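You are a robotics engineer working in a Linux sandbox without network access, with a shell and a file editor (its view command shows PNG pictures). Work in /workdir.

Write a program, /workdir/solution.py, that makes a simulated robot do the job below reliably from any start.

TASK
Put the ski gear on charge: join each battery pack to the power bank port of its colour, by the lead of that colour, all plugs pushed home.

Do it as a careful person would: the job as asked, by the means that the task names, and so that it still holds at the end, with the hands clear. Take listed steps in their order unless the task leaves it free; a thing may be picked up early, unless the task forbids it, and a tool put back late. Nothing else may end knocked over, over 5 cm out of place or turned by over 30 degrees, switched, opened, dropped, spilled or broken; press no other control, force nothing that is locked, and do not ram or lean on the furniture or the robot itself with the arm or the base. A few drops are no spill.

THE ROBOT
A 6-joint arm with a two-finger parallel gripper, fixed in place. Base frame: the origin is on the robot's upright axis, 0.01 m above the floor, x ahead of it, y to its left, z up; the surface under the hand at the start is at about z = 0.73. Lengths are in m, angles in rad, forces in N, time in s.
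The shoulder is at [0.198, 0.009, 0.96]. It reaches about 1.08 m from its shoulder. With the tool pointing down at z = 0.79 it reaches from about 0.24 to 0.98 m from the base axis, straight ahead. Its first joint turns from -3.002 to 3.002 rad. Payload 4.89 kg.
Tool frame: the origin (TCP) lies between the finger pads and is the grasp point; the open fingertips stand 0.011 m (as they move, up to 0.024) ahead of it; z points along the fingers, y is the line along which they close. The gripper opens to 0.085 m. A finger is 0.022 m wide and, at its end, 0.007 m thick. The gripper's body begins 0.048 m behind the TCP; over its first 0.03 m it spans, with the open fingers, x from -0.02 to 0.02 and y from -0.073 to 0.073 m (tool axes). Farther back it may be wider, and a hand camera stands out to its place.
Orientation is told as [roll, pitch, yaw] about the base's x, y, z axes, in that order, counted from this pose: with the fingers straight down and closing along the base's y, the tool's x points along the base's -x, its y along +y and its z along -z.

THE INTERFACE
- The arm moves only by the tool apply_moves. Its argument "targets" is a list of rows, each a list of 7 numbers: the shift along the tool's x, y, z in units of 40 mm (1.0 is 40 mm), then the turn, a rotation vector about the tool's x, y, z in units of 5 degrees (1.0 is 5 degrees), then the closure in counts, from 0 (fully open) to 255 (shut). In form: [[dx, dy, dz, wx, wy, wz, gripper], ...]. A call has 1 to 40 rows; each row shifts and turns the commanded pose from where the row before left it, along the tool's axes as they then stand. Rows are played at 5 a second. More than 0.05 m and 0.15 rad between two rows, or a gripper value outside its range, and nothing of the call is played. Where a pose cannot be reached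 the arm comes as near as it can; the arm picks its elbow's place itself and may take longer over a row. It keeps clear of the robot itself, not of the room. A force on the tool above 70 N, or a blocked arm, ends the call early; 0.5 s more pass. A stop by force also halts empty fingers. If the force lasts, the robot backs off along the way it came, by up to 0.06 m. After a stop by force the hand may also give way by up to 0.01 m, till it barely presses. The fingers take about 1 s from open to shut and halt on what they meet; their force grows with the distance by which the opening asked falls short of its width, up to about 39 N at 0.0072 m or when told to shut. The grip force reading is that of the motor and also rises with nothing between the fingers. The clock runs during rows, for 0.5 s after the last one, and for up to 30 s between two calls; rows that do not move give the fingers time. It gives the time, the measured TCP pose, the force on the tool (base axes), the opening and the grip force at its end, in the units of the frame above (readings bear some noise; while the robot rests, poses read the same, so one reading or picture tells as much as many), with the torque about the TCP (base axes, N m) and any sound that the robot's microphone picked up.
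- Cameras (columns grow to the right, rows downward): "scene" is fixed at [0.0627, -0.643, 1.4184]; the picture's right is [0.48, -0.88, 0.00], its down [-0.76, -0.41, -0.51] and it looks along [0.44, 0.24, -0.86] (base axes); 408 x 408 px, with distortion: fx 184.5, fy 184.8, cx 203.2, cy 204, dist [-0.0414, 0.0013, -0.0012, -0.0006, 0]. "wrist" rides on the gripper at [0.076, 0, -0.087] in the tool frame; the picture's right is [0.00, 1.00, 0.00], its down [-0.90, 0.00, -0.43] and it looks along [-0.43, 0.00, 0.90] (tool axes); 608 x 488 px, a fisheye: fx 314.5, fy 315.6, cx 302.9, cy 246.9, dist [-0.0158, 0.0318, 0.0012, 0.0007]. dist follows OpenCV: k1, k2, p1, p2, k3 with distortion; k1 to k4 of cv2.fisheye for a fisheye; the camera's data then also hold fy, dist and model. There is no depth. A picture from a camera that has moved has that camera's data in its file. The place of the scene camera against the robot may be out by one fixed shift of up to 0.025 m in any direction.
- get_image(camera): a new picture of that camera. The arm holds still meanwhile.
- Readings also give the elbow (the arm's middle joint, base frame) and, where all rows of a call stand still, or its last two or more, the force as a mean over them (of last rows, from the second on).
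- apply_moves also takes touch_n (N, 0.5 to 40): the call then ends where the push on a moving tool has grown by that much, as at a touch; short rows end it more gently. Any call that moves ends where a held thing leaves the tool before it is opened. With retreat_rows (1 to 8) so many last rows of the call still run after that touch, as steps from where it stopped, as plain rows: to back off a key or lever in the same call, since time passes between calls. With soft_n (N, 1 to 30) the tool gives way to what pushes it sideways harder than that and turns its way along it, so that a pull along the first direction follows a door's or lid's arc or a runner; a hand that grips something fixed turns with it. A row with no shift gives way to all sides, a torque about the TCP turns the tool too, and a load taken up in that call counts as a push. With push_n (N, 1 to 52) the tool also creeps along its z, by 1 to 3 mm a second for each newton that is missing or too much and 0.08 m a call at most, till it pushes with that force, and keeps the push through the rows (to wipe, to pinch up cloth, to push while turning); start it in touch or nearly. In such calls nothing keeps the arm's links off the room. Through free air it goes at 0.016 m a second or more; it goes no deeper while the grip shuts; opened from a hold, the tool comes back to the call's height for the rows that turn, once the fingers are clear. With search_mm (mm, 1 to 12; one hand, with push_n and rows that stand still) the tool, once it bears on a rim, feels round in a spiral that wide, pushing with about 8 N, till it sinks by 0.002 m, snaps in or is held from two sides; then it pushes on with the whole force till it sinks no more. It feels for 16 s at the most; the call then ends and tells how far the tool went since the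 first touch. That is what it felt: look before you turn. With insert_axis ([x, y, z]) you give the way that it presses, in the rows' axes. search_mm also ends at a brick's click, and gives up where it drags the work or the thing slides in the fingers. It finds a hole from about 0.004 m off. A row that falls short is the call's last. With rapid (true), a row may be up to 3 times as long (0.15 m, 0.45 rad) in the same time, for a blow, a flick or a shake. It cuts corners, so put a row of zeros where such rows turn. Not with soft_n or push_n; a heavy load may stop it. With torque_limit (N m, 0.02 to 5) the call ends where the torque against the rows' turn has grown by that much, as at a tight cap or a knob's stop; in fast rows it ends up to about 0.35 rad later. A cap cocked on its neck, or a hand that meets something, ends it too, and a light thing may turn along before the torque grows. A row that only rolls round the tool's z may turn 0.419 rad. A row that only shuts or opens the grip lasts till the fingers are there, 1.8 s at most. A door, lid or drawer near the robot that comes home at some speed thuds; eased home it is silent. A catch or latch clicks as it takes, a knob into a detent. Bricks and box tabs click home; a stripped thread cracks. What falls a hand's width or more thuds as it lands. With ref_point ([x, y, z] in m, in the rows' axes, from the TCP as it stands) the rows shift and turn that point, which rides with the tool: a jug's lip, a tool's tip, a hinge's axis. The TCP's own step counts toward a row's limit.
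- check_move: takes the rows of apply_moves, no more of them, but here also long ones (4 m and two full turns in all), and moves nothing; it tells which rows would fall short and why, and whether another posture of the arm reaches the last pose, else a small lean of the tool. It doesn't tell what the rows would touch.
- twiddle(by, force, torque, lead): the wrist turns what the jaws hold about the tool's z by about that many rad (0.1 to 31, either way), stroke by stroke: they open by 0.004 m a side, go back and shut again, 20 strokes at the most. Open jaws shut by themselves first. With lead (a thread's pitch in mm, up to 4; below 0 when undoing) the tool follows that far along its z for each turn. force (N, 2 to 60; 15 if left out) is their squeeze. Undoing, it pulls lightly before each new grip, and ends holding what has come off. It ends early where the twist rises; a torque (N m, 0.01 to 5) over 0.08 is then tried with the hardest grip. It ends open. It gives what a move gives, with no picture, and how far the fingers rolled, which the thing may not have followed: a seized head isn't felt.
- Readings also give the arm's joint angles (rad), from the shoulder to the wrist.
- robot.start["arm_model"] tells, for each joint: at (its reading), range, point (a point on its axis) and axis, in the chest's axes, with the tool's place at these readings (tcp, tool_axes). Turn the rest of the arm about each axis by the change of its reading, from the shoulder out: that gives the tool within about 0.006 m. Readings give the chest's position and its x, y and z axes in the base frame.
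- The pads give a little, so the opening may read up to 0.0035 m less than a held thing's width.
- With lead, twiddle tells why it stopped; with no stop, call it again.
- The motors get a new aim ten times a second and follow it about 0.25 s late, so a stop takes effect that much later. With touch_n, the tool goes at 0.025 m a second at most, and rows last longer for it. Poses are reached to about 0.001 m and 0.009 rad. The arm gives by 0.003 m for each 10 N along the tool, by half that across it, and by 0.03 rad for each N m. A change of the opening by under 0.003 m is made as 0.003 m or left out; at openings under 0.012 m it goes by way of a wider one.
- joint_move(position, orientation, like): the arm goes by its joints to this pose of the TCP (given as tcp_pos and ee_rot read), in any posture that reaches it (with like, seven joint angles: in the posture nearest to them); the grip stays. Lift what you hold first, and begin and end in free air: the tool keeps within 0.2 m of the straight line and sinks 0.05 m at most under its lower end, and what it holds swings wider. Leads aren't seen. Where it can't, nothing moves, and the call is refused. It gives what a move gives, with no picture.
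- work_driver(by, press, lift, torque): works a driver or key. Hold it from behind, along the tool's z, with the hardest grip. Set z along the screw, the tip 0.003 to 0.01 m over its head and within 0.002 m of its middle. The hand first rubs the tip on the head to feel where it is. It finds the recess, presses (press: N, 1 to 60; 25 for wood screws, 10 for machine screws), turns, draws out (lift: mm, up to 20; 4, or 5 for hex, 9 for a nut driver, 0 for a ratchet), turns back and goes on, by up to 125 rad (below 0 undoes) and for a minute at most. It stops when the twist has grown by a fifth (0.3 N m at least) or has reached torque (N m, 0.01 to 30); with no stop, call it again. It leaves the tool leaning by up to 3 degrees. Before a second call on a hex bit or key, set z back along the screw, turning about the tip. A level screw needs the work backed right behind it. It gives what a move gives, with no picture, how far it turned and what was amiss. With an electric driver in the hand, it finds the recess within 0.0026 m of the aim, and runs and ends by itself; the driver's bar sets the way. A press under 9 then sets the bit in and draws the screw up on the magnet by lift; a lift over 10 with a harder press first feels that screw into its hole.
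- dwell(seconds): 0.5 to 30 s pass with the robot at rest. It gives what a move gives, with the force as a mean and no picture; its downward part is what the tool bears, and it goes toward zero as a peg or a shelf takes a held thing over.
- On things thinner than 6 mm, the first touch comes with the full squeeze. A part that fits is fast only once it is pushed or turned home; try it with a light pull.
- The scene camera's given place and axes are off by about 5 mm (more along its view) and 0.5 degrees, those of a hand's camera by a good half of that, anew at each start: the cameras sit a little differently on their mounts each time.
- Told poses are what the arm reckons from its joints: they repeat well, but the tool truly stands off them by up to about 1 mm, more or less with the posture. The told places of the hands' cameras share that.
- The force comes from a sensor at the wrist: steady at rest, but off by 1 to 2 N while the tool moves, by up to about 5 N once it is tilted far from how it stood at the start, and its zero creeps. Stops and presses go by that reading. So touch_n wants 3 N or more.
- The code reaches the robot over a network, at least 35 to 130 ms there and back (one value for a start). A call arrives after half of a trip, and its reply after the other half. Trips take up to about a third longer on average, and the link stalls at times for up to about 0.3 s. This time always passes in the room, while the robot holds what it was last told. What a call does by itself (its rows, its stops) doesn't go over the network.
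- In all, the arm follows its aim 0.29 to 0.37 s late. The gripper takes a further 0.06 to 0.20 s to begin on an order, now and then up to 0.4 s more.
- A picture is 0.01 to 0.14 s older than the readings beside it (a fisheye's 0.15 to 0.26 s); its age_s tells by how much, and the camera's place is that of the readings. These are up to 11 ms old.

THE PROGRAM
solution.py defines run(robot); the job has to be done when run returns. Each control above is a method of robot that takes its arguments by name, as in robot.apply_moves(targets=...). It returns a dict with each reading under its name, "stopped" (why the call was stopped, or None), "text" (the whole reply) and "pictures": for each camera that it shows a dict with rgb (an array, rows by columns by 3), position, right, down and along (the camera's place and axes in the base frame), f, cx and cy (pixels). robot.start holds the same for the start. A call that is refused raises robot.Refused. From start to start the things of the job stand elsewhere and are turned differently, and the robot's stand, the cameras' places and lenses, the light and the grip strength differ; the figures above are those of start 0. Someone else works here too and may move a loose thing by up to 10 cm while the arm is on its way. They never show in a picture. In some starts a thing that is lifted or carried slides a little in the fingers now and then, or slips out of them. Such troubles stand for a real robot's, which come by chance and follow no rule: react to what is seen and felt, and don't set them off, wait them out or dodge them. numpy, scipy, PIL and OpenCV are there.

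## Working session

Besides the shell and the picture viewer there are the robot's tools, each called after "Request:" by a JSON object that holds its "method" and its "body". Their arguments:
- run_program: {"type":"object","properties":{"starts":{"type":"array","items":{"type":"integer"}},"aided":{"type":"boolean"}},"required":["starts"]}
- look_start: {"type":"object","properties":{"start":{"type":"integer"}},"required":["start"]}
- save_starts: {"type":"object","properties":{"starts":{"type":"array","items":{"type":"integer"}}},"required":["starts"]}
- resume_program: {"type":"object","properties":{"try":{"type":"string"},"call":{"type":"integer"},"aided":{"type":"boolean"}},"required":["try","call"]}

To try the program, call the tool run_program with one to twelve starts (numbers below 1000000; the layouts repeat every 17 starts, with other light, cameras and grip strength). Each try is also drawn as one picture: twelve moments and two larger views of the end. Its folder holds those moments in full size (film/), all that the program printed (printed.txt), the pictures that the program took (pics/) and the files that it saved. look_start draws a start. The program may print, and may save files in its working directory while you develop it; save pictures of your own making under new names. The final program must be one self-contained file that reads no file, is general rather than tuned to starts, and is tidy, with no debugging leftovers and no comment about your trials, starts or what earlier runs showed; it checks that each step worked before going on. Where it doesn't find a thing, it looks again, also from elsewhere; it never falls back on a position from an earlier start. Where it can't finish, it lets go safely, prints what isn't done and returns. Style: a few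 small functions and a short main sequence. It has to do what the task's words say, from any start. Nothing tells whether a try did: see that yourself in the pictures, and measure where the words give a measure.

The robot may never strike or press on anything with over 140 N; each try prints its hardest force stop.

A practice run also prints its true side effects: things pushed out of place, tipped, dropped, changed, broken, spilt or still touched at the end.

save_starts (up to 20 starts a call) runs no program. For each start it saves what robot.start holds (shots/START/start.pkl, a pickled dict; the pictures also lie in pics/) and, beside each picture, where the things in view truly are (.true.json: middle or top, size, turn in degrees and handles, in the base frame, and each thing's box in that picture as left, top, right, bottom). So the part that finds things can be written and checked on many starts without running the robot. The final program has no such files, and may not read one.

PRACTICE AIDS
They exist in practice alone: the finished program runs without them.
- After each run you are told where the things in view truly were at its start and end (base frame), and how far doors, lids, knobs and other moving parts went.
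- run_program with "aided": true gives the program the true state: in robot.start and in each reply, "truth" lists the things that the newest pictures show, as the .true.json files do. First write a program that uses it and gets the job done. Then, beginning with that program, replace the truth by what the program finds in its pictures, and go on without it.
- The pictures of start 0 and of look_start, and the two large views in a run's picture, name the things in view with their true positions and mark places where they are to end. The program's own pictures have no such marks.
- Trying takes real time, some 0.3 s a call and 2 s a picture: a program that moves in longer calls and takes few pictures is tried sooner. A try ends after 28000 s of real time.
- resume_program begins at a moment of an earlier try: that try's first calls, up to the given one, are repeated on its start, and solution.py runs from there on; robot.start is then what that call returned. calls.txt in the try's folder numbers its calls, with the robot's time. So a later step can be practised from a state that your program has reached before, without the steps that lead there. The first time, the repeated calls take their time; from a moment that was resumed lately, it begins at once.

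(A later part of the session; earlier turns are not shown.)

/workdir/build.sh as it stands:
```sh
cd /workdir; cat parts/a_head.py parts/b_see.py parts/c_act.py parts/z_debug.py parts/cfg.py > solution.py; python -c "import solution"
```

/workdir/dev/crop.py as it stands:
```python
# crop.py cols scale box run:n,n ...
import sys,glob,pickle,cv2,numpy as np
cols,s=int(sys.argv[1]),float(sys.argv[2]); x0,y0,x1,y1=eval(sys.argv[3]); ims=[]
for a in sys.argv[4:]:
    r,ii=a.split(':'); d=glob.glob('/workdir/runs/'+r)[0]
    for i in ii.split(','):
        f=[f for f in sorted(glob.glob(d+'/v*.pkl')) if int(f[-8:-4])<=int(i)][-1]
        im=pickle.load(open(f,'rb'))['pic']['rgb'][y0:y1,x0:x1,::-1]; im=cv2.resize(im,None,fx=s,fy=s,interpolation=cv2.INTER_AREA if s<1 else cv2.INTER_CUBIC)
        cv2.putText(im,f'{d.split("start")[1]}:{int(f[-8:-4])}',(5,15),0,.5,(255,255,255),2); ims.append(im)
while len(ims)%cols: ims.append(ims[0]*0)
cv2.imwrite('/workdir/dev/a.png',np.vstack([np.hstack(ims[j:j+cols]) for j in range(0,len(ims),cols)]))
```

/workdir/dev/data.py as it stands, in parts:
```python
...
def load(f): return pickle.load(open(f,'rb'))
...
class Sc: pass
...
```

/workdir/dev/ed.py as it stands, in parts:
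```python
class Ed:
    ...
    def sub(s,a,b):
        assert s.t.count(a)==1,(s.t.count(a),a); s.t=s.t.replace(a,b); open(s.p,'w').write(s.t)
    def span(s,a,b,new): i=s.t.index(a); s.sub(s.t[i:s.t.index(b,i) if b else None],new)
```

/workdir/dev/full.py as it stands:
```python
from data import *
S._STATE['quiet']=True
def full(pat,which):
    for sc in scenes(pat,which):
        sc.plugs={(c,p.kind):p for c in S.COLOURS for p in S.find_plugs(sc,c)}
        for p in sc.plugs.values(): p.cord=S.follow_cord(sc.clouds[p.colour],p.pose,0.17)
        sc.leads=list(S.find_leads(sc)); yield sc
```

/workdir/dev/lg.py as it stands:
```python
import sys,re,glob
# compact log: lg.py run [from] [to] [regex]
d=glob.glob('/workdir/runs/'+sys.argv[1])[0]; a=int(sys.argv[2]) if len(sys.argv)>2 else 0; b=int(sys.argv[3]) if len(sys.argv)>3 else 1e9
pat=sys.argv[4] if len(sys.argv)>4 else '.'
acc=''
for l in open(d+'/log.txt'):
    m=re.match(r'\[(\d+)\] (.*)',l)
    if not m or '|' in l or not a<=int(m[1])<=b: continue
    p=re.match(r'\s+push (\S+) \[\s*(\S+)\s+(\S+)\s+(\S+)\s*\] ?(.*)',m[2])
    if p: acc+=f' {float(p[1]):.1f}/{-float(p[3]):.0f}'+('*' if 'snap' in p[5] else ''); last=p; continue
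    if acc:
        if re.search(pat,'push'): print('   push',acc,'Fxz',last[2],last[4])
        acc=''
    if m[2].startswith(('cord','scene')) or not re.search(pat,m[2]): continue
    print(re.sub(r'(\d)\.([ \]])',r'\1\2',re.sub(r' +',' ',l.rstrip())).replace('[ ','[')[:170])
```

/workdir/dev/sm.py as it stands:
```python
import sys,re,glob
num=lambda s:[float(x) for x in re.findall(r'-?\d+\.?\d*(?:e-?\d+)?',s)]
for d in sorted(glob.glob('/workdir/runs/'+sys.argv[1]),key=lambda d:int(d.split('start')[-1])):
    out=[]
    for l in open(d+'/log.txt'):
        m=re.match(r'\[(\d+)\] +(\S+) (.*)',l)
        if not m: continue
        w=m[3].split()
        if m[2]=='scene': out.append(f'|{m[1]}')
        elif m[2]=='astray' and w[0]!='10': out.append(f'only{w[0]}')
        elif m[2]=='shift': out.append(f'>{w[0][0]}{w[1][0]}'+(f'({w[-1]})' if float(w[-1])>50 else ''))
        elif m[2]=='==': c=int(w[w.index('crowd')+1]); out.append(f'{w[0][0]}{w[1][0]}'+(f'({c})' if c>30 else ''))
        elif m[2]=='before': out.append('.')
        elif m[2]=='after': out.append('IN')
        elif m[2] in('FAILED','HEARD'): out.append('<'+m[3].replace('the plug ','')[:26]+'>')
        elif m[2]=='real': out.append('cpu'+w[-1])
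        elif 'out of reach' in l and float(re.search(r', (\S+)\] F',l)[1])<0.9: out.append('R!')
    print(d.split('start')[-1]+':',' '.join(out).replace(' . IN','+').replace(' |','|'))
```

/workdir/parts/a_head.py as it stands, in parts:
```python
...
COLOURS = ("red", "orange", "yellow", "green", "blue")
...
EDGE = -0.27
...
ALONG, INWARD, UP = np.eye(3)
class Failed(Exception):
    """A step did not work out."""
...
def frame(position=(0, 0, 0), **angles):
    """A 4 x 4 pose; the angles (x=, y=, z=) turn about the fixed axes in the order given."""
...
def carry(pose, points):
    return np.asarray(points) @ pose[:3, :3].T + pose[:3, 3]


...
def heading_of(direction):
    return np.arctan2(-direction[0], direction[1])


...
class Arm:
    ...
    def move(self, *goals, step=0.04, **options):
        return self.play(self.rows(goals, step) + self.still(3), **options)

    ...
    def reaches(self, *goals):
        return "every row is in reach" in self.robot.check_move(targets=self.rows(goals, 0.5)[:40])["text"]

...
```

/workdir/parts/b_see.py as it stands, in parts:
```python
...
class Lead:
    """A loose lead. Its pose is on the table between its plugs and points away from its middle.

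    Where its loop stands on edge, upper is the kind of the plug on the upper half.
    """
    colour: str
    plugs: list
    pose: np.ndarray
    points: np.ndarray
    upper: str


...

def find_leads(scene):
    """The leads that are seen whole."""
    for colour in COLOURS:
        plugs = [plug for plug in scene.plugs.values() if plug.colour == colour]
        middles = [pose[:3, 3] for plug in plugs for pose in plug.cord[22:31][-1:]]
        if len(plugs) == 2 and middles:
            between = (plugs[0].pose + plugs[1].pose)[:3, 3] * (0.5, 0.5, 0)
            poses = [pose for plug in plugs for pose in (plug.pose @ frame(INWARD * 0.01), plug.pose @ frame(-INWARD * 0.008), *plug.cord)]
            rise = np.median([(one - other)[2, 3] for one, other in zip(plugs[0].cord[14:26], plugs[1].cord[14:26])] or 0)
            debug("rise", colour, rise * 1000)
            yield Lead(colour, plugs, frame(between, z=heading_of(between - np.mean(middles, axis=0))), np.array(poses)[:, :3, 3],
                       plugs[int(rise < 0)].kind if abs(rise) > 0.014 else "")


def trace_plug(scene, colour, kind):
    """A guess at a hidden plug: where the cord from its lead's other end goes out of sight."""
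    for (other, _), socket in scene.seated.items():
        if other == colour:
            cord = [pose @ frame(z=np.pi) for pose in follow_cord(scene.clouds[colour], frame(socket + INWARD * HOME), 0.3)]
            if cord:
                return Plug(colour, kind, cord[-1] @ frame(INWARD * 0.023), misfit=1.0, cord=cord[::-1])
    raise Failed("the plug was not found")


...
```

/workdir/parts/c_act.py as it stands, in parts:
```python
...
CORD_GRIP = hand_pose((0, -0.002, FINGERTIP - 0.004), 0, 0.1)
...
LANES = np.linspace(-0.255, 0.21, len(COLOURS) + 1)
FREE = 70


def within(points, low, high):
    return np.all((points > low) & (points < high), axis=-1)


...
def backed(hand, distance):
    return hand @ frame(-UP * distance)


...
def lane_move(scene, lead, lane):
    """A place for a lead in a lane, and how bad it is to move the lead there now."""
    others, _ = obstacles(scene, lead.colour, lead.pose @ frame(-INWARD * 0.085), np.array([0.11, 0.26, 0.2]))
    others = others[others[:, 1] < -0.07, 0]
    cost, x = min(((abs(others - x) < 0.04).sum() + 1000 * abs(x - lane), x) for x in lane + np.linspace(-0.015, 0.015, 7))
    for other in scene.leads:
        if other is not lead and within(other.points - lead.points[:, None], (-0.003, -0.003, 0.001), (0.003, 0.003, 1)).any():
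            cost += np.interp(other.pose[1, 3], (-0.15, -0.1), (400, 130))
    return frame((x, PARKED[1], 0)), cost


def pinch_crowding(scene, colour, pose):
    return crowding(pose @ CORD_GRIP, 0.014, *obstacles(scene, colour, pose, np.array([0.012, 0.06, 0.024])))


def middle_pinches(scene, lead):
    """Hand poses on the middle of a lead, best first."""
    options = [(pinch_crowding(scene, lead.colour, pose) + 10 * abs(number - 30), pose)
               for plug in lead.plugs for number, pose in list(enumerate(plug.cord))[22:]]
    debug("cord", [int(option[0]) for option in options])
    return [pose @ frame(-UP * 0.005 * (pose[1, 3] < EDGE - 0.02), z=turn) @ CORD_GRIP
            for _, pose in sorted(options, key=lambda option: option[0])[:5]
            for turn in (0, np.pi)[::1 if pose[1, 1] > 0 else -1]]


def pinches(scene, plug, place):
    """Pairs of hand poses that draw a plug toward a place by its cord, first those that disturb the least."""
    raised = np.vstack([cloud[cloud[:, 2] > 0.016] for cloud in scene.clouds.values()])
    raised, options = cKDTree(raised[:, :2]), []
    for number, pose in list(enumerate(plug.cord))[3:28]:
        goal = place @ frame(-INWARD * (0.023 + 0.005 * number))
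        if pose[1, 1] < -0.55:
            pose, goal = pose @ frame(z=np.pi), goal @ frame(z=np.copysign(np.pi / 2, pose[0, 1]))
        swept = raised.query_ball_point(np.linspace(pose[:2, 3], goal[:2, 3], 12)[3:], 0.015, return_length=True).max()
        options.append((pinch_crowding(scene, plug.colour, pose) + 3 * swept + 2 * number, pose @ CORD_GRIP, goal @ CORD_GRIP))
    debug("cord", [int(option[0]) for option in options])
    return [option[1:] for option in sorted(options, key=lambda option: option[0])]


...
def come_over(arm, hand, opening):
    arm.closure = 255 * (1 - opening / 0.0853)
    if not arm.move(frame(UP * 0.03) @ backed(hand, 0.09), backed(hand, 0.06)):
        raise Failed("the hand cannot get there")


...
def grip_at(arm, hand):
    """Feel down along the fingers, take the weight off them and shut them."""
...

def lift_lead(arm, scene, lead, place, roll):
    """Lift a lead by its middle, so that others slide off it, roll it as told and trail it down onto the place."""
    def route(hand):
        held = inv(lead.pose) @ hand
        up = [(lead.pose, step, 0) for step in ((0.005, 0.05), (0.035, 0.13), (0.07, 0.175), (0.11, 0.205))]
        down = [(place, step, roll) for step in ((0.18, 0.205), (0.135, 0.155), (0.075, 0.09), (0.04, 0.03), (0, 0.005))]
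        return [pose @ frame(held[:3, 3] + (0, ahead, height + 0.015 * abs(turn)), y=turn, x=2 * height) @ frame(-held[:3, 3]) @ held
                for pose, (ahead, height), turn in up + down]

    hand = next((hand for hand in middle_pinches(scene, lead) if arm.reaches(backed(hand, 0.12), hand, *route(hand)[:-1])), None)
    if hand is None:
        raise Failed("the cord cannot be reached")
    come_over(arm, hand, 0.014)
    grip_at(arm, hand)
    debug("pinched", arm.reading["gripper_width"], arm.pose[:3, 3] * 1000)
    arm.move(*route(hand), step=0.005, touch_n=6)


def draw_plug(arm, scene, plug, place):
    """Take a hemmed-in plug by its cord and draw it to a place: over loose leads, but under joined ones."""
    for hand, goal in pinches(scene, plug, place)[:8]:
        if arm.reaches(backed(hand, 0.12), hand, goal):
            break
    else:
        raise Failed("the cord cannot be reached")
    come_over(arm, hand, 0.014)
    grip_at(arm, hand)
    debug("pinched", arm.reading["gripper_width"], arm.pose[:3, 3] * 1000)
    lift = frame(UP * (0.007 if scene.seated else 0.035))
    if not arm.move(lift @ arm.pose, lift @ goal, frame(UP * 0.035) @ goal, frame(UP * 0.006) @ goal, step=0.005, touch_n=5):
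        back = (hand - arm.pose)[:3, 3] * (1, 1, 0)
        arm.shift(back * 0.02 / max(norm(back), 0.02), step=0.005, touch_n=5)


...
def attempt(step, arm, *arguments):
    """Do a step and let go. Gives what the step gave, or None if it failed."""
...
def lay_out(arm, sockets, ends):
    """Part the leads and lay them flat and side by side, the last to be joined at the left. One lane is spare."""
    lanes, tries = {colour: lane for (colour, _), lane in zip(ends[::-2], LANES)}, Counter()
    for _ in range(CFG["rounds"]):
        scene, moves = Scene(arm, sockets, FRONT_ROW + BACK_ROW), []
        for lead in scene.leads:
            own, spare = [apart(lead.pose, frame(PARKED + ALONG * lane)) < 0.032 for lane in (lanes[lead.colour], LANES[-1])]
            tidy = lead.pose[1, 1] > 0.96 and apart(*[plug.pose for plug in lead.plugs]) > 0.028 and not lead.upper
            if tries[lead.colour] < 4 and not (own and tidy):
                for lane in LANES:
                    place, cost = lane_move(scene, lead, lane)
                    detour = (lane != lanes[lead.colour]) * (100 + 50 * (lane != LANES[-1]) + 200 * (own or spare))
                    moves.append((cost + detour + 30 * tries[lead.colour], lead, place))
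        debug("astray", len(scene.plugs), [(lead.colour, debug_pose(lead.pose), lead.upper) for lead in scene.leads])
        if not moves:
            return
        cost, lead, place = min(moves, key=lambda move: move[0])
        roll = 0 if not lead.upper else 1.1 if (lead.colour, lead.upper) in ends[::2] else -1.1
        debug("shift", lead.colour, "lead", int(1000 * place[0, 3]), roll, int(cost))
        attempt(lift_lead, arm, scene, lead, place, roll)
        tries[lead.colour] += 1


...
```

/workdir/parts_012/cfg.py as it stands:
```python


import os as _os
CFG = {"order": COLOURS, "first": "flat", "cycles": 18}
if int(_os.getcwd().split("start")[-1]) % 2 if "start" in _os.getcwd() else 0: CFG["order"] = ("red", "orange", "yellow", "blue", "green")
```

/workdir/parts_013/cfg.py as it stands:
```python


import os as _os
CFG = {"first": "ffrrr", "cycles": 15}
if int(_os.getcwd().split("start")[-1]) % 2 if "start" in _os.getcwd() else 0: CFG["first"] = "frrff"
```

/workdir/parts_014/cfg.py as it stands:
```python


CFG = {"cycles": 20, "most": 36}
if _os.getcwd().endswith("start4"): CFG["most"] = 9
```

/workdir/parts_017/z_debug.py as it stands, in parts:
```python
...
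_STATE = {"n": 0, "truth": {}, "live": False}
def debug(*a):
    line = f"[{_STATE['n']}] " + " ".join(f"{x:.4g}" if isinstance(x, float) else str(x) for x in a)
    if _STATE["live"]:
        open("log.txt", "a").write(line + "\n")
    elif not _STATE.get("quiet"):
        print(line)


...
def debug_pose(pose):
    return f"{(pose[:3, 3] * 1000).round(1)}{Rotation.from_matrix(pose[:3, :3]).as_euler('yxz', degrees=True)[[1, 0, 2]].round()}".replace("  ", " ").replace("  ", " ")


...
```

```bash
cd /workdir/dev && cat > e.py <<'E'
from ed import Ed
b=Ed('parts/b_see.py')
b.span('def find_leads','def trace_plug','''def find_leads(scene):
    """The leads that are seen whole."""
    for colour in COLOURS:
        plugs = [plug for plug in scene.plugs.values() if plug.colour == colour]
        loop = [(pose[:3, 3], plug.kind) for plug in plugs for pose in plug.cord[18:31]]
        if len(plugs) == 2 and len(loop) > 8:
            between, bend = (plugs[0].pose + plugs[1].pose)[:3, 3] * (0.5, 0.5, 0), np.array([point for point, _ in loop])
            pose = frame(between, z=heading_of(between - bend.mean(0)))
            on_edge = bend[:, 2].max() > 0.012 and np.ptp(bend @ pose[:3, 0]) < 0.028
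            parts = [part for plug in plugs for part in (plug.pose @ frame(INWARD * 0.01), plug.pose @ frame(-INWARD * 0.008), *plug.cord)]
            debug("bend", colour, bend[:, 2].max() * 1000, np.ptp(bend @ pose[:3, 0]) * 1000)
            yield Lead(colour, plugs, pose, np.array(parts)[:, :3, 3], loop[bend[:, 2].argmax()][1] if on_edge else "")


''')
c=Ed('parts/c_act.py')
c.sub('others = others[others[:, 1] < -0.07, 0]','others = others[within(others, -1, (1, -0.07, 0.03)), 0]')
E
python3 e.py && sh ../build.sh && cat > t.py <<'E'
from full import *
import os
os.makedirs('/tmp/ini',exist_ok=True)
for pat in ('017*','016*t4'):
  for sc in full(pat,[0]):
    sc.views=None; pickle.dump(sc.__dict__,open('/tmp/ini/'+sc.name.split('start')[1].split(':')[0]+'.pkl','wb'))
    P=np.vstack(list(sc.clouds.values())); T=S.cKDTree(np.vstack([l.points for l in sc.leads])); q=P[(T.query(P)[0]>.02)&(P[:,1]<-.07)&(abs(P[:,0]+.02)<.29)]
    print(sc.name,len(sc.leads),[(l.colour,l.upper) for l in sc.leads if l.upper],'phantoms',len(q),(q[:,2]<.03).sum(),np.median(q,axis=0)*1000 if len(q) else '')
E
python3 t.py; cat > pl.py <<'E'
from data import *
S._STATE['quiet']=True
for f in sorted(glob.glob('/tmp/ini/*.pkl')):
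    sc=Sc(); sc.__dict__=load(f); out=[]
    S.Scene=lambda *a:sc
    def att(step,arm,scene,lead,place,roll):
        M=place@np.linalg.inv(lead.pose); cost=S.lane_move(scene,lead,min(S.LANES,key=lambda l:abs(l-place[0,3])))[1]
        out.append(f'{lead.colour[0]}{place[0,3]*1000:.0f}'+(f'({cost:.0f})' if cost>16 else ''))
        T=S.cKDTree(lead.points)
        for c in S.COLOURS:
            if c==lead.colour or {c,lead.colour}=={'yellow','orange'}:
                o=[l for l in sc.leads if l.colour==c][0]; d=T.query(sc.clouds[c])[0]
                m=(d<.03) if c==lead.colour else (d<.02)&(d<S.cKDTree(o.points).query(sc.clouds[c])[0])
                sc.clouds[c][m]=S.carry(M,sc.clouds[c][m])
        lead.points=S.carry(M,lead.points); lead.pose=place
        for p in lead.plugs: p.pose=M@p.pose
    S.attempt=att
    so=sc.sockets; ends=sorted(so,key=lambda end:(-max(so[end[0],k][0] for k in S.BODY),-so[end][0]))
    ini=' '.join(f'{l.colour[0]}{l.pose[0,3]*1000:.0f}' for l in sorted(sc.leads,key=lambda l:l.pose[0,3]))
    S.lay_out(None,so,ends); print(f[9:-4],ini,'=>',*out)
E
python3 pl.py
```

```text
017_start0:42 5 [] phantoms 0 0 
017_start11:42 5 [] phantoms 1 1 [  34. -324.   14.]
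017_start13:42 5 [] phantoms 0 0 
017_start14:42 5 [] phantoms 0 0 
017_start16:42 5 [] phantoms 0 0 
017_start3:42 5 [] phantoms 0 0 
017_start5:42 5 [] phantoms 118 118 [ 178. -234.    4.]
017_start6:42 5 [] phantoms 0 0 
016_start4:42 5 [] phantoms 0 0 
0 o-203 r-98 y-7 b76 g172 => o-255 g210 r-162(130) y-69 b24 g117
11 o-243 r-86 y-2 g67 b108 => o-255 r-162 y-69 g210 b24 g117
13 o-231 y-29 r-27 b102 g227 => o-255 r-162(130) y-69 b24 g117
14 o-190 r-78 y-14 b79 g178 => o-255 g210 r-162(130) y-69 b24 g117
16 o-192 r-96 y-40 b82 g170 => g210 b34 g117 y210 o-255(320) r-162 y-69
3 o-210 r-126 y-24 b73 g192 => o-255 r-162 y-69 b24 g117(55)
4 o-253 r-119 y-26 b94 g209 => r-162 o-255 y-69 b24 g117
5 o-240 r-107 y7 b73 g162 => r-162 o-255 y-69 b24(164) g117
6 o-189 r-102 y-6 b108 g202 => o-255 r-162 y-69 b24(130) g117
```

```bash
cd /workdir && cat parts/cfg.py; sed -n '219,223p' runs/017_start16/calls.txt | cut -c1-100; grep -E '^\[22[01]\] \|' runs/017_start16/log.txt | cut -c1-80; printf '\n\nCFG = {"cycles":0,"most":36,"rounds":4}\n' > parts/cfg.py; sh build.sh
```

```text
CFG = {"cycles": 18, "most": 36, "rounds": 12}
219 446.3 s get_image
220 448.4 s apply_moves
221 448.6 s get_image
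222 452.8 s check_move
223 455.9 s apply_moves
[220] |apply_moves 7  t 448.4 [0.6711, -0.3804, 0.9416] F [-0.7, 1.7, -1.3] w 0.
[221] |picture wrist
```

Request:
{"method": "resume_program", "body": {"try": "017_start16", "call": 221, "aided": true}}

```text
start 16: the program ran to its end; ended at 823 s after 180 calls; force stops 0; side effects: none; picture: runs/018_start16/film.png
truly, at the start (base frame, m): red charging lead middle [0.539, -0.37, 0.734]; red flat plug middle [0.555, -0.47, 0.737], turned 178.0 degrees; red round plug middle [0.509, -0.468, 0.737], turned 177.0 degrees; orange charging lead middle [0.572, -0.403, 0.735]; orange flat plug middle [0.648, -0.47, 0.737], turned -144.0 degrees; orange round plug middle [0.611, -0.498, 0.737], turned -144.0 degrees; yellow charging lead middle [0.474, -0.457, 0.734]; yellow flat plug middle [0.504, -0.554, 0.737], turned -176.0 degrees; yellow round plug middle [0.459, -0.558, 0.737], turned -176.0 degrees; blue charging lead middle [0.333, -0.471, 0.734]; blue flat plug middle [0.383, -0.56, 0.737], turned -164.0 degrees; blue round plug middle [0.338, -0.573, 0.737], turned -164.0 degrees; green charging lead middle [0.297, -0.412, 0.735]; green flat plug middle [0.29, -0.512, 0.737], turned 164.0 degrees; green round plug middle [0.246, -0.501, 0.737], turned 162.0 degrees; carousel post middle [0.008, -0.677, 0.811], turned -176.0 degrees
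truly, at the end (base frame, m): red charging lead middle [0.698, -0.324, 0.731]; red flat plug middle [0.713, -0.411, 0.737], turned 169.0 degrees; red round plug middle [0.673, -0.432, 0.737], turned 175.0 degrees; orange charging lead middle [0.568, -0.409, 0.749]; orange flat plug middle [0.637, -0.48, 0.74], turned 140.0 degrees; orange round plug middle [0.604, -0.499, 0.738], turned -146.0 degrees; yellow charging lead middle [0.475, -0.319, 0.738]; yellow flat plug middle [0.489, -0.405, 0.737], turned 175.0 degrees; yellow round plug middle [0.453, -0.426, 0.737], turned 174.0 degrees; blue charging lead middle [0.388, -0.346, 0.73]; blue flat plug middle [0.392, -0.432, 0.737], turned 158.0 degrees; blue round plug middle [0.361, -0.452, 0.737], turned 171.0 degrees; green charging lead middle [0.306, -0.333, 0.739]; green flat plug middle [0.337, -0.436, 0.737], turned -177.0 degrees; green round plug middle [0.287, -0.419, 0.737], turned -175.0 degrees; shortbread middle [0.834, -0.503, 0.741], turned -89.0 degrees
Not done: these plugs are not home:
```

Request:
{"method": "resume_program", "body": {"try": "017_start14", "call": 184, "aided": true}}

```text
start 14: the program ran to its end; ended at 776 s after 181 calls; force stops 0; side effects: none; picture: runs/019_start14/film.png
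truly, at the start (base frame, m): red charging lead middle [0.313, -0.586, 0.747]; red flat plug middle [0.372, -0.669, 0.75], turned -158.0 degrees; red round plug middle [0.329, -0.686, 0.751], turned -157.0 degrees; orange charging lead middle [0.522, -0.611, 0.747]; orange flat plug middle [0.48, -0.704, 0.75], turned 143.0 degrees; orange round plug middle [0.443, -0.676, 0.751], turned 143.0 degrees; yellow charging lead middle [0.292, -0.643, 0.748]; yellow flat plug middle [0.295, -0.745, 0.75], turned 169.0 degrees; yellow round plug middle [0.25, -0.736, 0.751], turned 169.0 degrees; blue charging lead middle [0.193, -0.629, 0.747]; blue flat plug middle [0.203, -0.73, 0.75], turned 173.0 degrees; blue round plug middle [0.158, -0.725, 0.751], turned 173.0 degrees; green charging lead middle [0.118, -0.557, 0.747]; green flat plug middle [0.116, -0.658, 0.75], turned 166.0 degrees; green round plug middle [0.071, -0.647, 0.751], turned 166.0 degrees
truly, at the end (base frame, m): red charging lead middle [0.093, -0.483, 0.751]; red flat plug middle [0.107, -0.593, 0.75], turned 177.0 degrees; red round plug middle [0.063, -0.565, 0.751], turned 178.0 degrees; orange charging lead middle [0.545, -0.587, 0.745]; orange flat plug middle [0.561, -0.685, 0.75], turned 166.0 degrees; orange round plug middle [0.483, -0.68, 0.751], turned 161.0 degrees; yellow charging lead middle [0.351, -0.529, 0.742]; yellow flat plug middle [0.335, -0.638, 0.753], turned -35.0 degrees; yellow round plug middle [0.33, -0.607, 0.751], turned 138.0 degrees; blue charging lead middle [0.271, -0.531, 0.744]; blue flat plug middle [0.308, -0.635, 0.751], turned -168.0 degrees; blue round plug middle [0.193, -0.612, 0.751], turned 155.0 degrees; green charging lead middle [0.177,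 -0.496, 0.749]; green flat plug middle [0.215, -0.606, 0.751], turned -174.0 degrees; green round plug middle [0.141, -0.579, 0.751], turned 177.0 degrees; carousel post middle [-0.195, -0.757, 0.824], turned 169.0 degrees
Not done: these plugs are not home:
```

```bash
cd /workdir/dev; python3 lg.py '018*' 0 999 'shift|bend or|FAILED'; python3 lg.py '019*' 0 999 'shift|bend ye|FAILED'; python3 top.py 4 0.58 '018*:0,1,2,4' '019*:0,1,2,3'
```

```text
[44] bend orange 47.65 10.52
[44] shift yellow lead -59 0 10
[81] bend orange 48.06 10.25
[81] shift yellow lead -59 0 40
[118] bend orange 48.07 10.18
[118] shift blue lead 34 0 10
[155] bend orange 48.14 10.2
[155] shift green lead 127 0 13
[180] bend orange 48.23 10.66
[44] bend yellow 43.48 4.34
[44] shift blue lead 24 0 0
[81] bend yellow 43.8 4.565
[81] shift green lead 132 0 135
[118] bend yellow 44.05 4.633
[118] shift red lead 215 0 105
[156] bend yellow 43.63 4.574
[156] shift yellow lead -84 -1.1 15
```

View /workdir/dev/a.png

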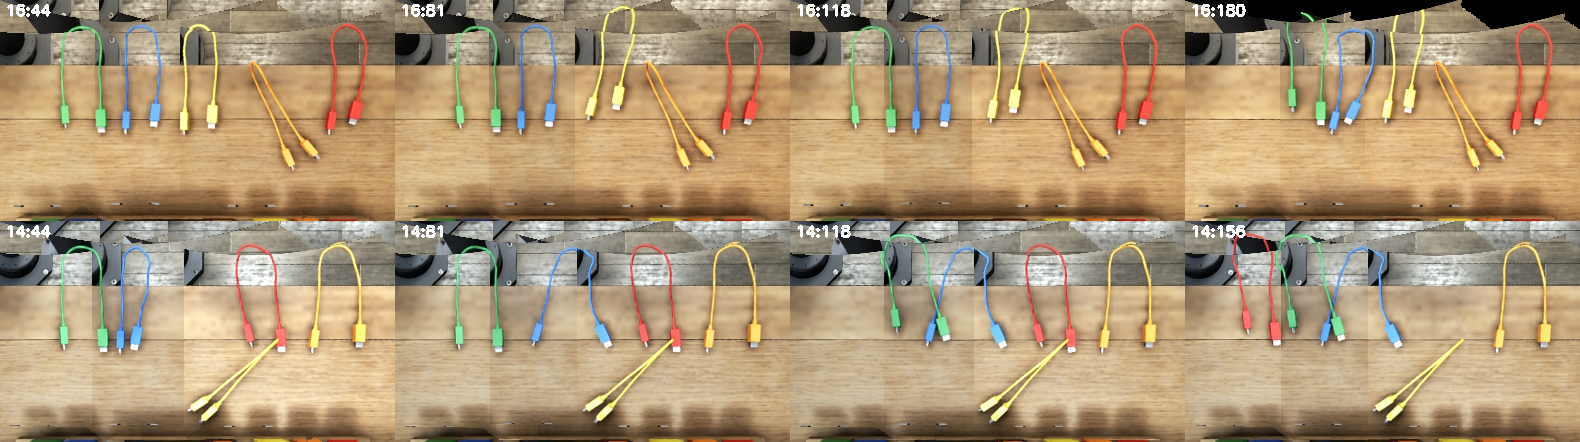

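```bash
cd /workdir/dev && sed -n '/^\[156\] shift/,/^\[168\]/p' ../runs/019_start14/log.txt | cut -c1-200; grep 'bend' ../runs/019_start14/log.txt | tail -5; python3 crop.py 3 0.87 0,0,608,330 '019*:173,175,177'; ls ../runs/019_start14/film
```

```text
[156] shift yellow lead -84 -1.1 15
[156] cord [92, 77, 62, 50, 40, 32, 37, 49, 53, 108, 161, 257, 239, 255, 249, 264, 235, 182, 134, 77, 64, 72]
[158] |apply_moves 12  t 715.4 [0.4101, -0.674, 0.8686] F [-0.8, -0.1, 0.9] w 0.0139 0.2
[159] |apply_moves 15 {'touch_n': 5} t 719.1 [0.4058, -0.6764, 0.8126] F [-1.4, -1.0, 1.0] w 0.0139 0
[159] down [ 0.66 -0.59 -4.75] False [1.18 1.25 1.  ]
[160] |apply_moves 6  t 721 [0.405, -0.6777, 0.8077] F [-1.4, -0.8, 0.9] w 0.0139 0
[160] bottom [-0.22  0.07  0.26] [0.45 0.8  0.  ]
[161] |apply_moves 3  t 722.9 [0.4051, -0.6777, 0.8078] F [-1.2, -0.6, 1.1] w 0.0028 32.5
[161] pinched 0.0028 [-133.56 -154.41   62.79]
[162] |apply_moves 40 {'touch_n': 6} t 731.6 [0.3467, -0.7139, 0.9787] F [-0.7, -1.3, 0.3] w 0.0028 32.8
[163] |apply_moves 40 {'touch_n': 6} t 740.4 [0.3605, -0.6395, 0.9753] F [-1.4, -0.9, 2.2] w 0.0028 32.8
[164] |apply_moves 40 {'touch_n': 6} t 749.1 [0.3871, -0.5137, 0.8322] F [-1.3, -0.3, 3.0] w 0.0028 33.1
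[165] |apply_moves 4 {'touch_n': 6} t 750.6 [0.3873, -0.5097, 0.8292] F [-1.1, -1.1, 3.4] w 0.0028 32.9
[166] |apply_moves 3  t 752.1 [0.3873, -0.5097, 0.8292] F [-0.8, -1.0, 3.7] w 0.0127 0.1
[167] |apply_moves 24 {'touch_n': 6} t 757.7 [0.4405, -0.5139, 0.9078] F [-1.3, 0.0, 2.2] w 0.0127 0.2
[168] |apply_moves 12  t 760.2 [0.5466, -0.7292, 0.9443] F [-0.8, -1.3, 0.6] w 0.0189 0 out of reach, approached as far as the arm can: row 9 (row 9: joint 3 at its end (1 is at 
[156] bend orange 0.4063 64.5
[156] bend yellow 43.63 4.574
[156] bend green 15.48 72.28
[156] bend blue -0.07677 65.87
[181] bend blue -0.8018 67.51
00_0s.png
01_22s.png
02_47s.png
03_97s.png
04_128s.png
05_169s.png
06_217s.png
07_276s.png
08_356s.png
09_496s.png
10_623s.png
11_776s.png
```

View /workdir/dev/a.png

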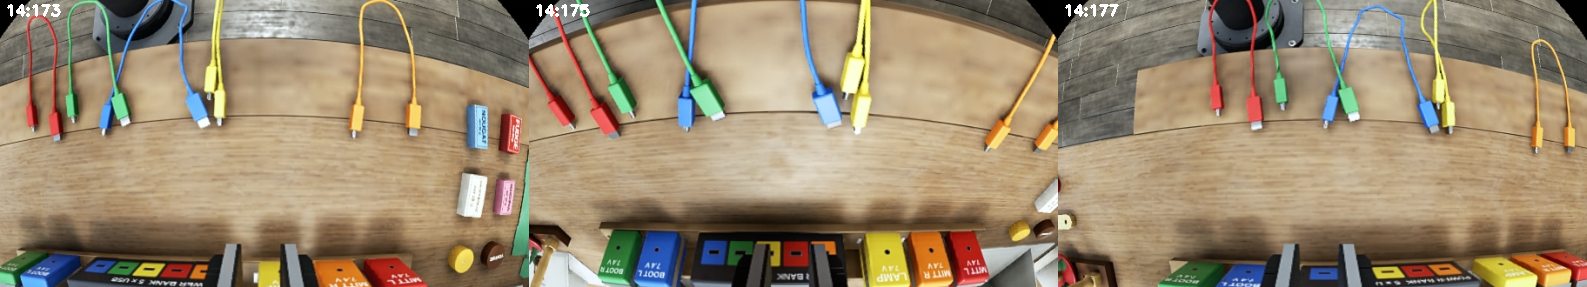

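```bash
cd /workdir/dev && cat > e.py <<'E'
from ed import Ed
c=Ed('parts/c_act.py')
c.sub('FREE = 70\n','LOOP = 0.168\nFREE = 70\n')
c.span('def middle_pinches','def pinches','''def lift_route(lead, pinch, place, heading, lean):
    """The hand's poses from a pinch on a lead's middle up, round to the heading, and trailing down onto a place."""
    up = [frame(lead.pose[:3, 1] * ahead + UP * height) @ pinch
          for ahead, height in ((0, 0), (0.005, 0.05), (0.04, 0.13), (0.08, 0.18), (0.12, 0.21))]
    down = [place @ frame((0, ahead - LOOP, height), z=heading)
            for ahead, height in ((0.22, 0.21), (0.16, 0.16), (0.085, 0.09), (0.045, 0.03), (0, 0.005))]
    between = frame((up[-1] + down[0])[:3, 3] / 2, z=(heading_of(pinch[:3, 1]) + heading) / 2)
    return [frame(pose[:3, 3], x=lean * pose[2, 3] / 0.21) @ frame(-pose[:3, 3]) @ pose @ CORD_GRIP for pose in (*up, between, *down)]


def lift_routes(scene, lead, place, right):
    """Ways to lay a lead down with the plug of that kind on the right, best first. Leaning lengthens the reach."""
    options = [(pinch_crowding(scene, lead.colour, pose) + 10 * abs(number - 30), pose, plug.kind)
               for plug in lead.plugs for number, pose in list(enumerate(plug.cord))[22:]]
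    debug("cord", [int(option[0]) for option in options])
    for _, pose, kind in sorted(options, key=lambda option: option[0])[:4]:
        for lean, turned in itertools.product((0, 0.3, 0.6), (pose[1, 1] < 0, pose[1, 1] >= 0)):
            pinch = pose @ frame(-UP * 0.003 * (pose[1, 3] < EDGE - 0.02), z=np.pi * turned)
            debug("route", lean, debug_pose(pinch), kind)
            yield lift_route(lead, pinch, place, np.pi / 2 if (kind == right) == turned else -np.pi / 2, lean)


''')
c.span('def lift_lead','def draw_plug','''def lift_lead(arm, scene, lead, place, right):
    """Lift a lead by its middle, so that others slide off it, and lay it on the place."""
    for hand, *route in lift_routes(scene, lead, place, right):
        if arm.reaches(backed(hand, 0.12), hand, *route[:-1]):
            come_over(arm, hand, 0.014)
            grip_at(arm, hand)
            debug("pinched", arm.reading["gripper_width"], arm.pose[:3, 3] * 1000)
            return arm.move(*route, step=0.005, touch_n=6)
    raise Failed("the cord cannot be reached")


''')
c.span('        roll = 0 if not','        tries[lead.colour] += 1','''        debug("shift", lead.colour, "lead", int(1000 * place[0, 3]), int(cost))
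        attempt(lift_lead, arm, scene, lead, place, dict(ends[::2])[lead.colour])
''')
c.sub('not lead.upper','not lead.on_edge'); c.sub('lead.upper)','lead.on_edge)')
b=Ed('parts/b_see.py')
b.sub('''

    Where its loop stands on edge, upper is the kind of the plug on the upper half.
    """''','"""')
b.sub('upper: str','on_edge: bool')
b.span('        loop = [(pose','def trace_plug','''        bend = np.array([pose[:3, 3] for plug in plugs for pose in plug.cord[18:31]])
        if len(plugs) == 2 and len(bend) > 8:
            between = (plugs[0].pose + plugs[1].pose)[:3, 3] * (0.5, 0.5, 0)
            pose = frame(between, z=heading_of(between - bend.mean(0)))
            parts = [part for plug in plugs for part in (plug.pose @ frame(INWARD * 0.01), plug.pose @ frame(-INWARD * 0.008), *plug.cord)]
            debug("bend", colour, bend[:, 2].max() * 1000, np.ptp(bend @ pose[:3, 0]) * 1000)
            yield Lead(colour, plugs, pose, np.array(parts)[:, :3, 3], bend[:, 2].max() > 0.012 and np.ptp(bend @ pose[:3, 0]) < 0.028)


''')
E
python3 e.py; printf '\n\nCFG = {"cycles":0,"most":36,"rounds":8}\n' > ../parts/cfg.py; sh ../build.sh && cat > t.py <<'E'
from data import *
sc=Sc(); sc.__dict__=load('/tmp/ini/16.pkl')
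for right in ('round','flat'):
    r=next(S.lift_routes(sc,sc.leads[2],S.frame((-.07,-.165,0)),right)); print([S.debug_pose(p@np.linalg.inv(S.CORD_GRIP)) for p in r[::2]+r[5:6]])
E
python3 t.py
```

```text
[0] cord [80, 70, 60, 50, 40, 30, 20, 10, 0, 12, 25, 114, 96, 73, 55, 42, 32, 23, 16, 7, 15, 25]
[0] route 0 [ -34.9 -217.2 4.3][ 0. 0. -68.] round
['[ -34.9 -217.2 4.3][ 0. 0. -68.]', '[ -34.9 -177.2 134.3][ 0. 0. -68.]', '[-34.9 -97.2 214.3][ 0. 0. -68.]', '[ -70. -113. 210.][ 0. 0. -90.]', '[ -70. -248. 90.][ 0. 0. -90.]', '[ -70. -333. 5.][ 0. 0. -90.]', '[ -52.5 -105.1 212.2][ 0. 0. -79.]']
[0] cord [80, 70, 60, 50, 40, 30, 20, 10, 0, 12, 25, 114, 96, 73, 55, 42, 32, 23, 16, 7, 15, 25]
[0] route 0 [ -34.9 -217.2 4.3][ 0. 0. -68.] round
['[ -34.9 -217.2 4.3][ 0. 0. -68.]', '[ -34.9 -177.2 134.3][ 0. 0. -68.]', '[-34.9 -97.2 214.3][ 0. 0. -68.]', '[ -70. -113. 210.][ 0. 0. 90.]', '[ -70. -248. 90.][ 0. 0. 90.]', '[ -70. -333. 5.][ 0. 0. 90.]', '[ -52.5 -105.1 212.2][ 0. 0. 11.]']
```

Request:
{"method": "run_program", "body": {"starts": [14,12,6,2], "aided": true}}

```text
start 14: the program ran to its end; ended at 694 s after 330 calls; force stops 0; side effects: none; picture: runs/020_start14/film.png
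truly, at the start (base frame, m): red charging lead middle [0.313, -0.586, 0.747]; red flat plug middle [0.372, -0.669, 0.75], turned -158.0 degrees; red round plug middle [0.329, -0.686, 0.751], turned -157.0 degrees; orange charging lead middle [0.522, -0.611, 0.747]; orange flat plug middle [0.48, -0.704, 0.75], turned 143.0 degrees; orange round plug middle [0.443, -0.676, 0.751], turned 143.0 degrees; yellow charging lead middle [0.292, -0.643, 0.748]; yellow flat plug middle [0.295, -0.745, 0.75], turned 169.0 degrees; yellow round plug middle [0.25, -0.736, 0.751], turned 169.0 degrees; blue charging lead middle [0.193, -0.629, 0.747]; blue flat plug middle [0.203, -0.73, 0.75], turned 173.0 degrees; blue round plug middle [0.158, -0.725, 0.751], turned 173.0 degrees; green charging lead middle [0.118, -0.557, 0.747]; green flat plug middle [0.116, -0.658, 0.75], turned 166.0 degrees; green round plug middle [0.071, -0.647, 0.751], turned 166.0 degrees
truly, at the end (base frame, m): red charging lead middle [0.106, -0.504, 0.744]; red flat plug middle [0.091, -0.609, 0.75], turned -1.0 degrees; red round plug middle [0.115, -0.594, 0.751], turned -7.0 degrees; orange charging lead middle [0.527, -0.62, 0.748]; orange flat plug middle [0.496, -0.72, 0.75], turned -2.0 degrees; orange round plug middle [0.558, -0.718, 0.751], turned 0.0 degrees; yellow charging lead middle [0.366, -0.552, 0.741]; yellow flat plug middle [0.326, -0.648, 0.75], turned -9.0 degrees; yellow round plug middle [0.379, -0.65, 0.751], turned -11.0 degrees; blue charging lead middle [0.269, -0.534, 0.745]; blue flat plug middle [0.263, -0.635, 0.751], turned 162.0 degrees; blue round plug middle [0.218, -0.622, 0.751], turned 165.0 degrees; green charging lead middle [0.186, -0.51, 0.745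]; green flat plug middle [0.206, -0.609, 0.75], turned 167.0 degrees; green round plug middle [0.131, -0.604, 0.751], turned 168.0 degrees; carousel post middle [-0.195, -0.757, 0.824], turned 169.0 degrees
Not done: these plugs are not home:

start 12: the program ran to its end; ended at 560 s after 373 calls; force stops 0; side effects: none; picture: runs/020_start12/film.png
truly, at the start (base frame, m): red charging lead middle [0.512, -0.571, 0.748]; red flat plug middle [0.552, -0.664, 0.751], turned -170.0 degrees; red round plug middle [0.507, -0.673, 0.751], turned -170.0 degrees; orange charging lead middle [0.607, -0.542, 0.747]; orange flat plug middle [0.669, -0.623, 0.751], turned -155.0 degrees; orange round plug middle [0.627, -0.642, 0.751], turned -155.0 degrees; yellow charging lead middle [0.438, -0.643, 0.748]; yellow flat plug middle [0.466, -0.741, 0.751], turned -177.0 degrees; yellow round plug middle [0.42, -0.744, 0.751], turned -177.0 degrees; blue charging lead middle [0.344, -0.64, 0.748]; blue flat plug middle [0.377, -0.737, 0.751], turned -174.0 degrees; blue round plug middle [0.331, -0.742, 0.751], turned -174.0 degrees; green charging lead middle [0.276, -0.628, 0.748]; green flat plug middle [0.282, -0.729, 0.751], turned 170.0 degrees; green round plug middle [0.237, -0.722, 0.751], turned 170.0 degrees; finial nut middle [-0.09, -0.661, 0.757], turned -2.0 degrees
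truly, at the end (base frame, m): red charging lead middle [0.62, -0.517, 0.742]; red flat plug middle [0.584, -0.618, 0.751], turned -1.0 degrees; red round plug middle [0.66, -0.611, 0.751], turned -1.0 degrees; orange charging lead middle [0.791, -0.683, 0.757]; orange flat plug middle [0.69, -0.678, 0.751], turned 69.0 degrees; orange round plug middle [0.707, -0.623, 0.751], turned 71.0 degrees; yellow charging lead middle [0.527, -0.518, 0.741]; yellow flat plug middle [0.498, -0.617, 0.751], turned -1.0 degrees; yellow round plug middle [0.557, -0.613, 0.751], turned -2.0 degrees; blue charging lead middle [0.432, -0.513, 0.746]; blue flat plug middle [0.464, -0.611, 0.751], turned 179.0 degrees; blue round plug middle [0.399, -0.613, 0.751], turned 179.0 degrees; green charging lead middle [0.348, -0.509, 0.746]; green flat plug middle [0.371, -0.608, 0.751], turned 175.0 degrees; green round plug middle [0.316, -0.608, 0.751], turned 178.0 degrees; carousel post middle [0.007, -0.809, 0.825], turned 178.0 degrees
Not done: these plugs are not home:

start 6: the program ran to its end; ended at 569 s after 285 calls; force stops 0; side effects: none; picture: runs/020_start6/film.png
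truly, at the start (base frame, m): red charging lead middle [0.43, -0.494, 0.733]; red flat plug middle [0.456, -0.592, 0.737], turned -179.0 degrees; red round plug middle [0.41, -0.594, 0.737], turned -179.0 degrees; orange charging lead middle [0.509, -0.563, 0.734]; orange flat plug middle [0.534, -0.662, 0.737], turned -179.0 degrees; orange round plug middle [0.488, -0.663, 0.737], turned -179.0 degrees; yellow charging lead middle [0.352, -0.51, 0.734]; yellow flat plug middle [0.356, -0.611, 0.737], turned 169.0 degrees; yellow round plug middle [0.311, -0.603, 0.737], turned 169.0 degrees; blue charging lead middle [0.177, -0.531, 0.734]; blue flat plug middle [0.237, -0.605, 0.737], turned -162.0 degrees; blue round plug middle [0.197, -0.637, 0.737], turned -155.0 degrees; green charging lead middle [0.146, -0.511, 0.734]; green flat plug middle [0.146, -0.613, 0.737], turned 170.0 degrees; green round plug middle [0.102, -0.602, 0.737], turned 168.0 degrees; carousel post middle [-0.127, -0.689, 0.811], turned 173.0 degrees
truly, at the end (base frame, m): red charging lead middle [0.511, -0.456, 0.729]; red flat plug middle [0.475, -0.562, 0.737], turned -6.0 degrees; red round plug middle [0.55, -0.545, 0.737], turned -2.0 degrees; orange charging lead middle [0.61, -0.473, 0.729]; orange flat plug middle [0.59, -0.572, 0.737], turned -2.0 degrees; orange round plug middle [0.619, -0.569, 0.737], turned -9.0 degrees; yellow charging lead middle [0.421, -0.447, 0.727]; yellow flat plug middle [0.383, -0.543, 0.737], turned -5.0 degrees; yellow round plug middle [0.441, -0.545, 0.737], turned -8.0 degrees; blue charging lead middle [0.328, -0.435, 0.732]; blue flat plug middle [0.367, -0.528, 0.737], turned 175.0 degrees; blue round plug middle [0.288, -0.538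, 0.737], turned 175.0 degrees; green charging lead middle [0.24, -0.423, 0.73]; green flat plug middle [0.256, -0.522, 0.737], turned 169.0 degrees; green round plug middle [0.196, -0.518, 0.737], turned 172.0 degrees; carousel post middle [-0.127, -0.689, 0.811], turned 173.0 degrees
Not done: these plugs are not home:

start 2: the program ran to its end; ended at 586 s after 376 calls; force stops 0; side effects: none; picture: runs/020_start2/film.png
truly, at the start (base frame, m): red charging lead middle [0.462, -0.641, 0.75]; red flat plug middle [0.499, -0.736, 0.753], turned -172.0 degrees; red round plug middle [0.454, -0.743, 0.753], turned -172.0 degrees; orange charging lead middle [0.58, -0.635, 0.75]; orange flat plug middle [0.61, -0.732, 0.753], turned -175.0 degrees; orange round plug middle [0.564, -0.736, 0.753], turned -175.0 degrees; yellow charging lead middle [0.376, -0.626, 0.75]; yellow flat plug middle [0.396, -0.726, 0.753], turned 179.0 degrees; yellow round plug middle [0.35, -0.725, 0.753], turned 179.0 degrees; blue charging lead middle [0.282, -0.605, 0.751]; blue flat plug middle [0.307, -0.705, 0.753], turned -177.0 degrees; blue round plug middle [0.264, -0.703, 0.754], turned -177.0 degrees; green charging lead middle [0.218, -0.639, 0.752]; green flat plug middle [0.202, -0.738, 0.753], turned 161.0 degrees; green round plug middle [0.159, -0.724, 0.753], turned 159.0 degrees
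truly, at the end (base frame, m): red charging lead middle [0.547, -0.547, 0.747]; red flat plug middle [0.506, -0.635, 0.753], turned -3.0 degrees; red round plug middle [0.548, -0.652, 0.753], turned -11.0 degrees; orange charging lead middle [0.74, -0.726, 0.759]; orange flat plug middle [0.641, -0.724, 0.753], turned 73.0 degrees; orange round plug middle [0.649, -0.677, 0.753], turned 74.0 degrees; yellow charging lead middle [0.464, -0.539, 0.743]; yellow flat plug middle [0.427, -0.635, 0.753], turned -3.0 degrees; yellow round plug middle [0.488, -0.636, 0.753], turned -6.0 degrees; blue charging lead middle [0.368, -0.528, 0.75]; blue flat plug middle [0.39, -0.629, 0.753], turned 173.0 degrees; blue round plug middle [0.326, -0.624, 0.753], turned 174.0 degrees; green charging lead middle [0.261, -0.516, 0.748]; green flat plug middle [0.243, -0.619, 0.753], turned 163.0 degrees; green round plug middle [0.217, -0.601, 0.753], turned 164.0 degrees; shortbread middle [0.769, -0.761, 0.757], turned -99.0 degrees
Not done: these plugs are not home:
```

```bash
cd /workdir/dev; python3 sm.py '020*'; python3 lf.py '020*'; python3 top.py 4 0.58 '020*t14:1,3,5,-2' '020*t6:1,3,5,-2' '020*t12:0,1,2,-2' '020*t2:0,1,2,-2'
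```

```text
2: |44 >ol|79 >rl|118 >yl|158 >ol(58) <the cord cannot be reached>|209 >bl(130)|249 only9 >ol(92) <the cord cannot be reached>|300 only9 >ol(90) <the cord cannot be reached>|351 >gl(83)|376 cpu57.17
6: |44 >ol|84 >rl <the fingers shut on nothin>|117 >rl|154 >yl|194 >bl(130)|231 >gl|271|285 cpu42.7
12: |44 >ol|79 >rl|116 >yl|153 >bl|192 >gl|232 >ol <the cord cannot be reached>|283 >ol(60) <the cord cannot be reached>|334 >ol(90) <the cord cannot be reached>|373 cpu52.7
14: |44 >ol|78 >gl(100)|115 >rl(130)|152 >bl|192 >gl|229 >yl(100) <the fingers shut on nothin>|265 >rl(130)|303 >yl|330 cpu51.45
12 [ 477. -770.] o:46,-2>-15,-56 r:46,-1>-76,-10 y:46,-0>-59,-6 b:46,+2>65,+4 g:46,+0>55,+2 o:-- o:-- o:--
14 [ 395. -741.] o:46,-2>-60,-14 g:46,+0>82,+12 r:46,+1>-29,+23 b:45,-1>47,-4 g:83,+6>75,+10 y:-- r:34,+12>-21,-19 y:28,+14>-52,-8
2 [ 448. -760.] o:46,-1>-3,-48 r:46,+1>-44,+13 y:46,-0>-61,-5 o:-- b:43,-2>64,+2 o:-- o:-- g:20,+12>28,-15
6 [ 403. -661.] o:46,-0>-28,-7 r:-- r:47,-3>-72,-26 y:46,+0>-58,-5 b:51,+14>77,+20 g:70,+3>60,+4
```

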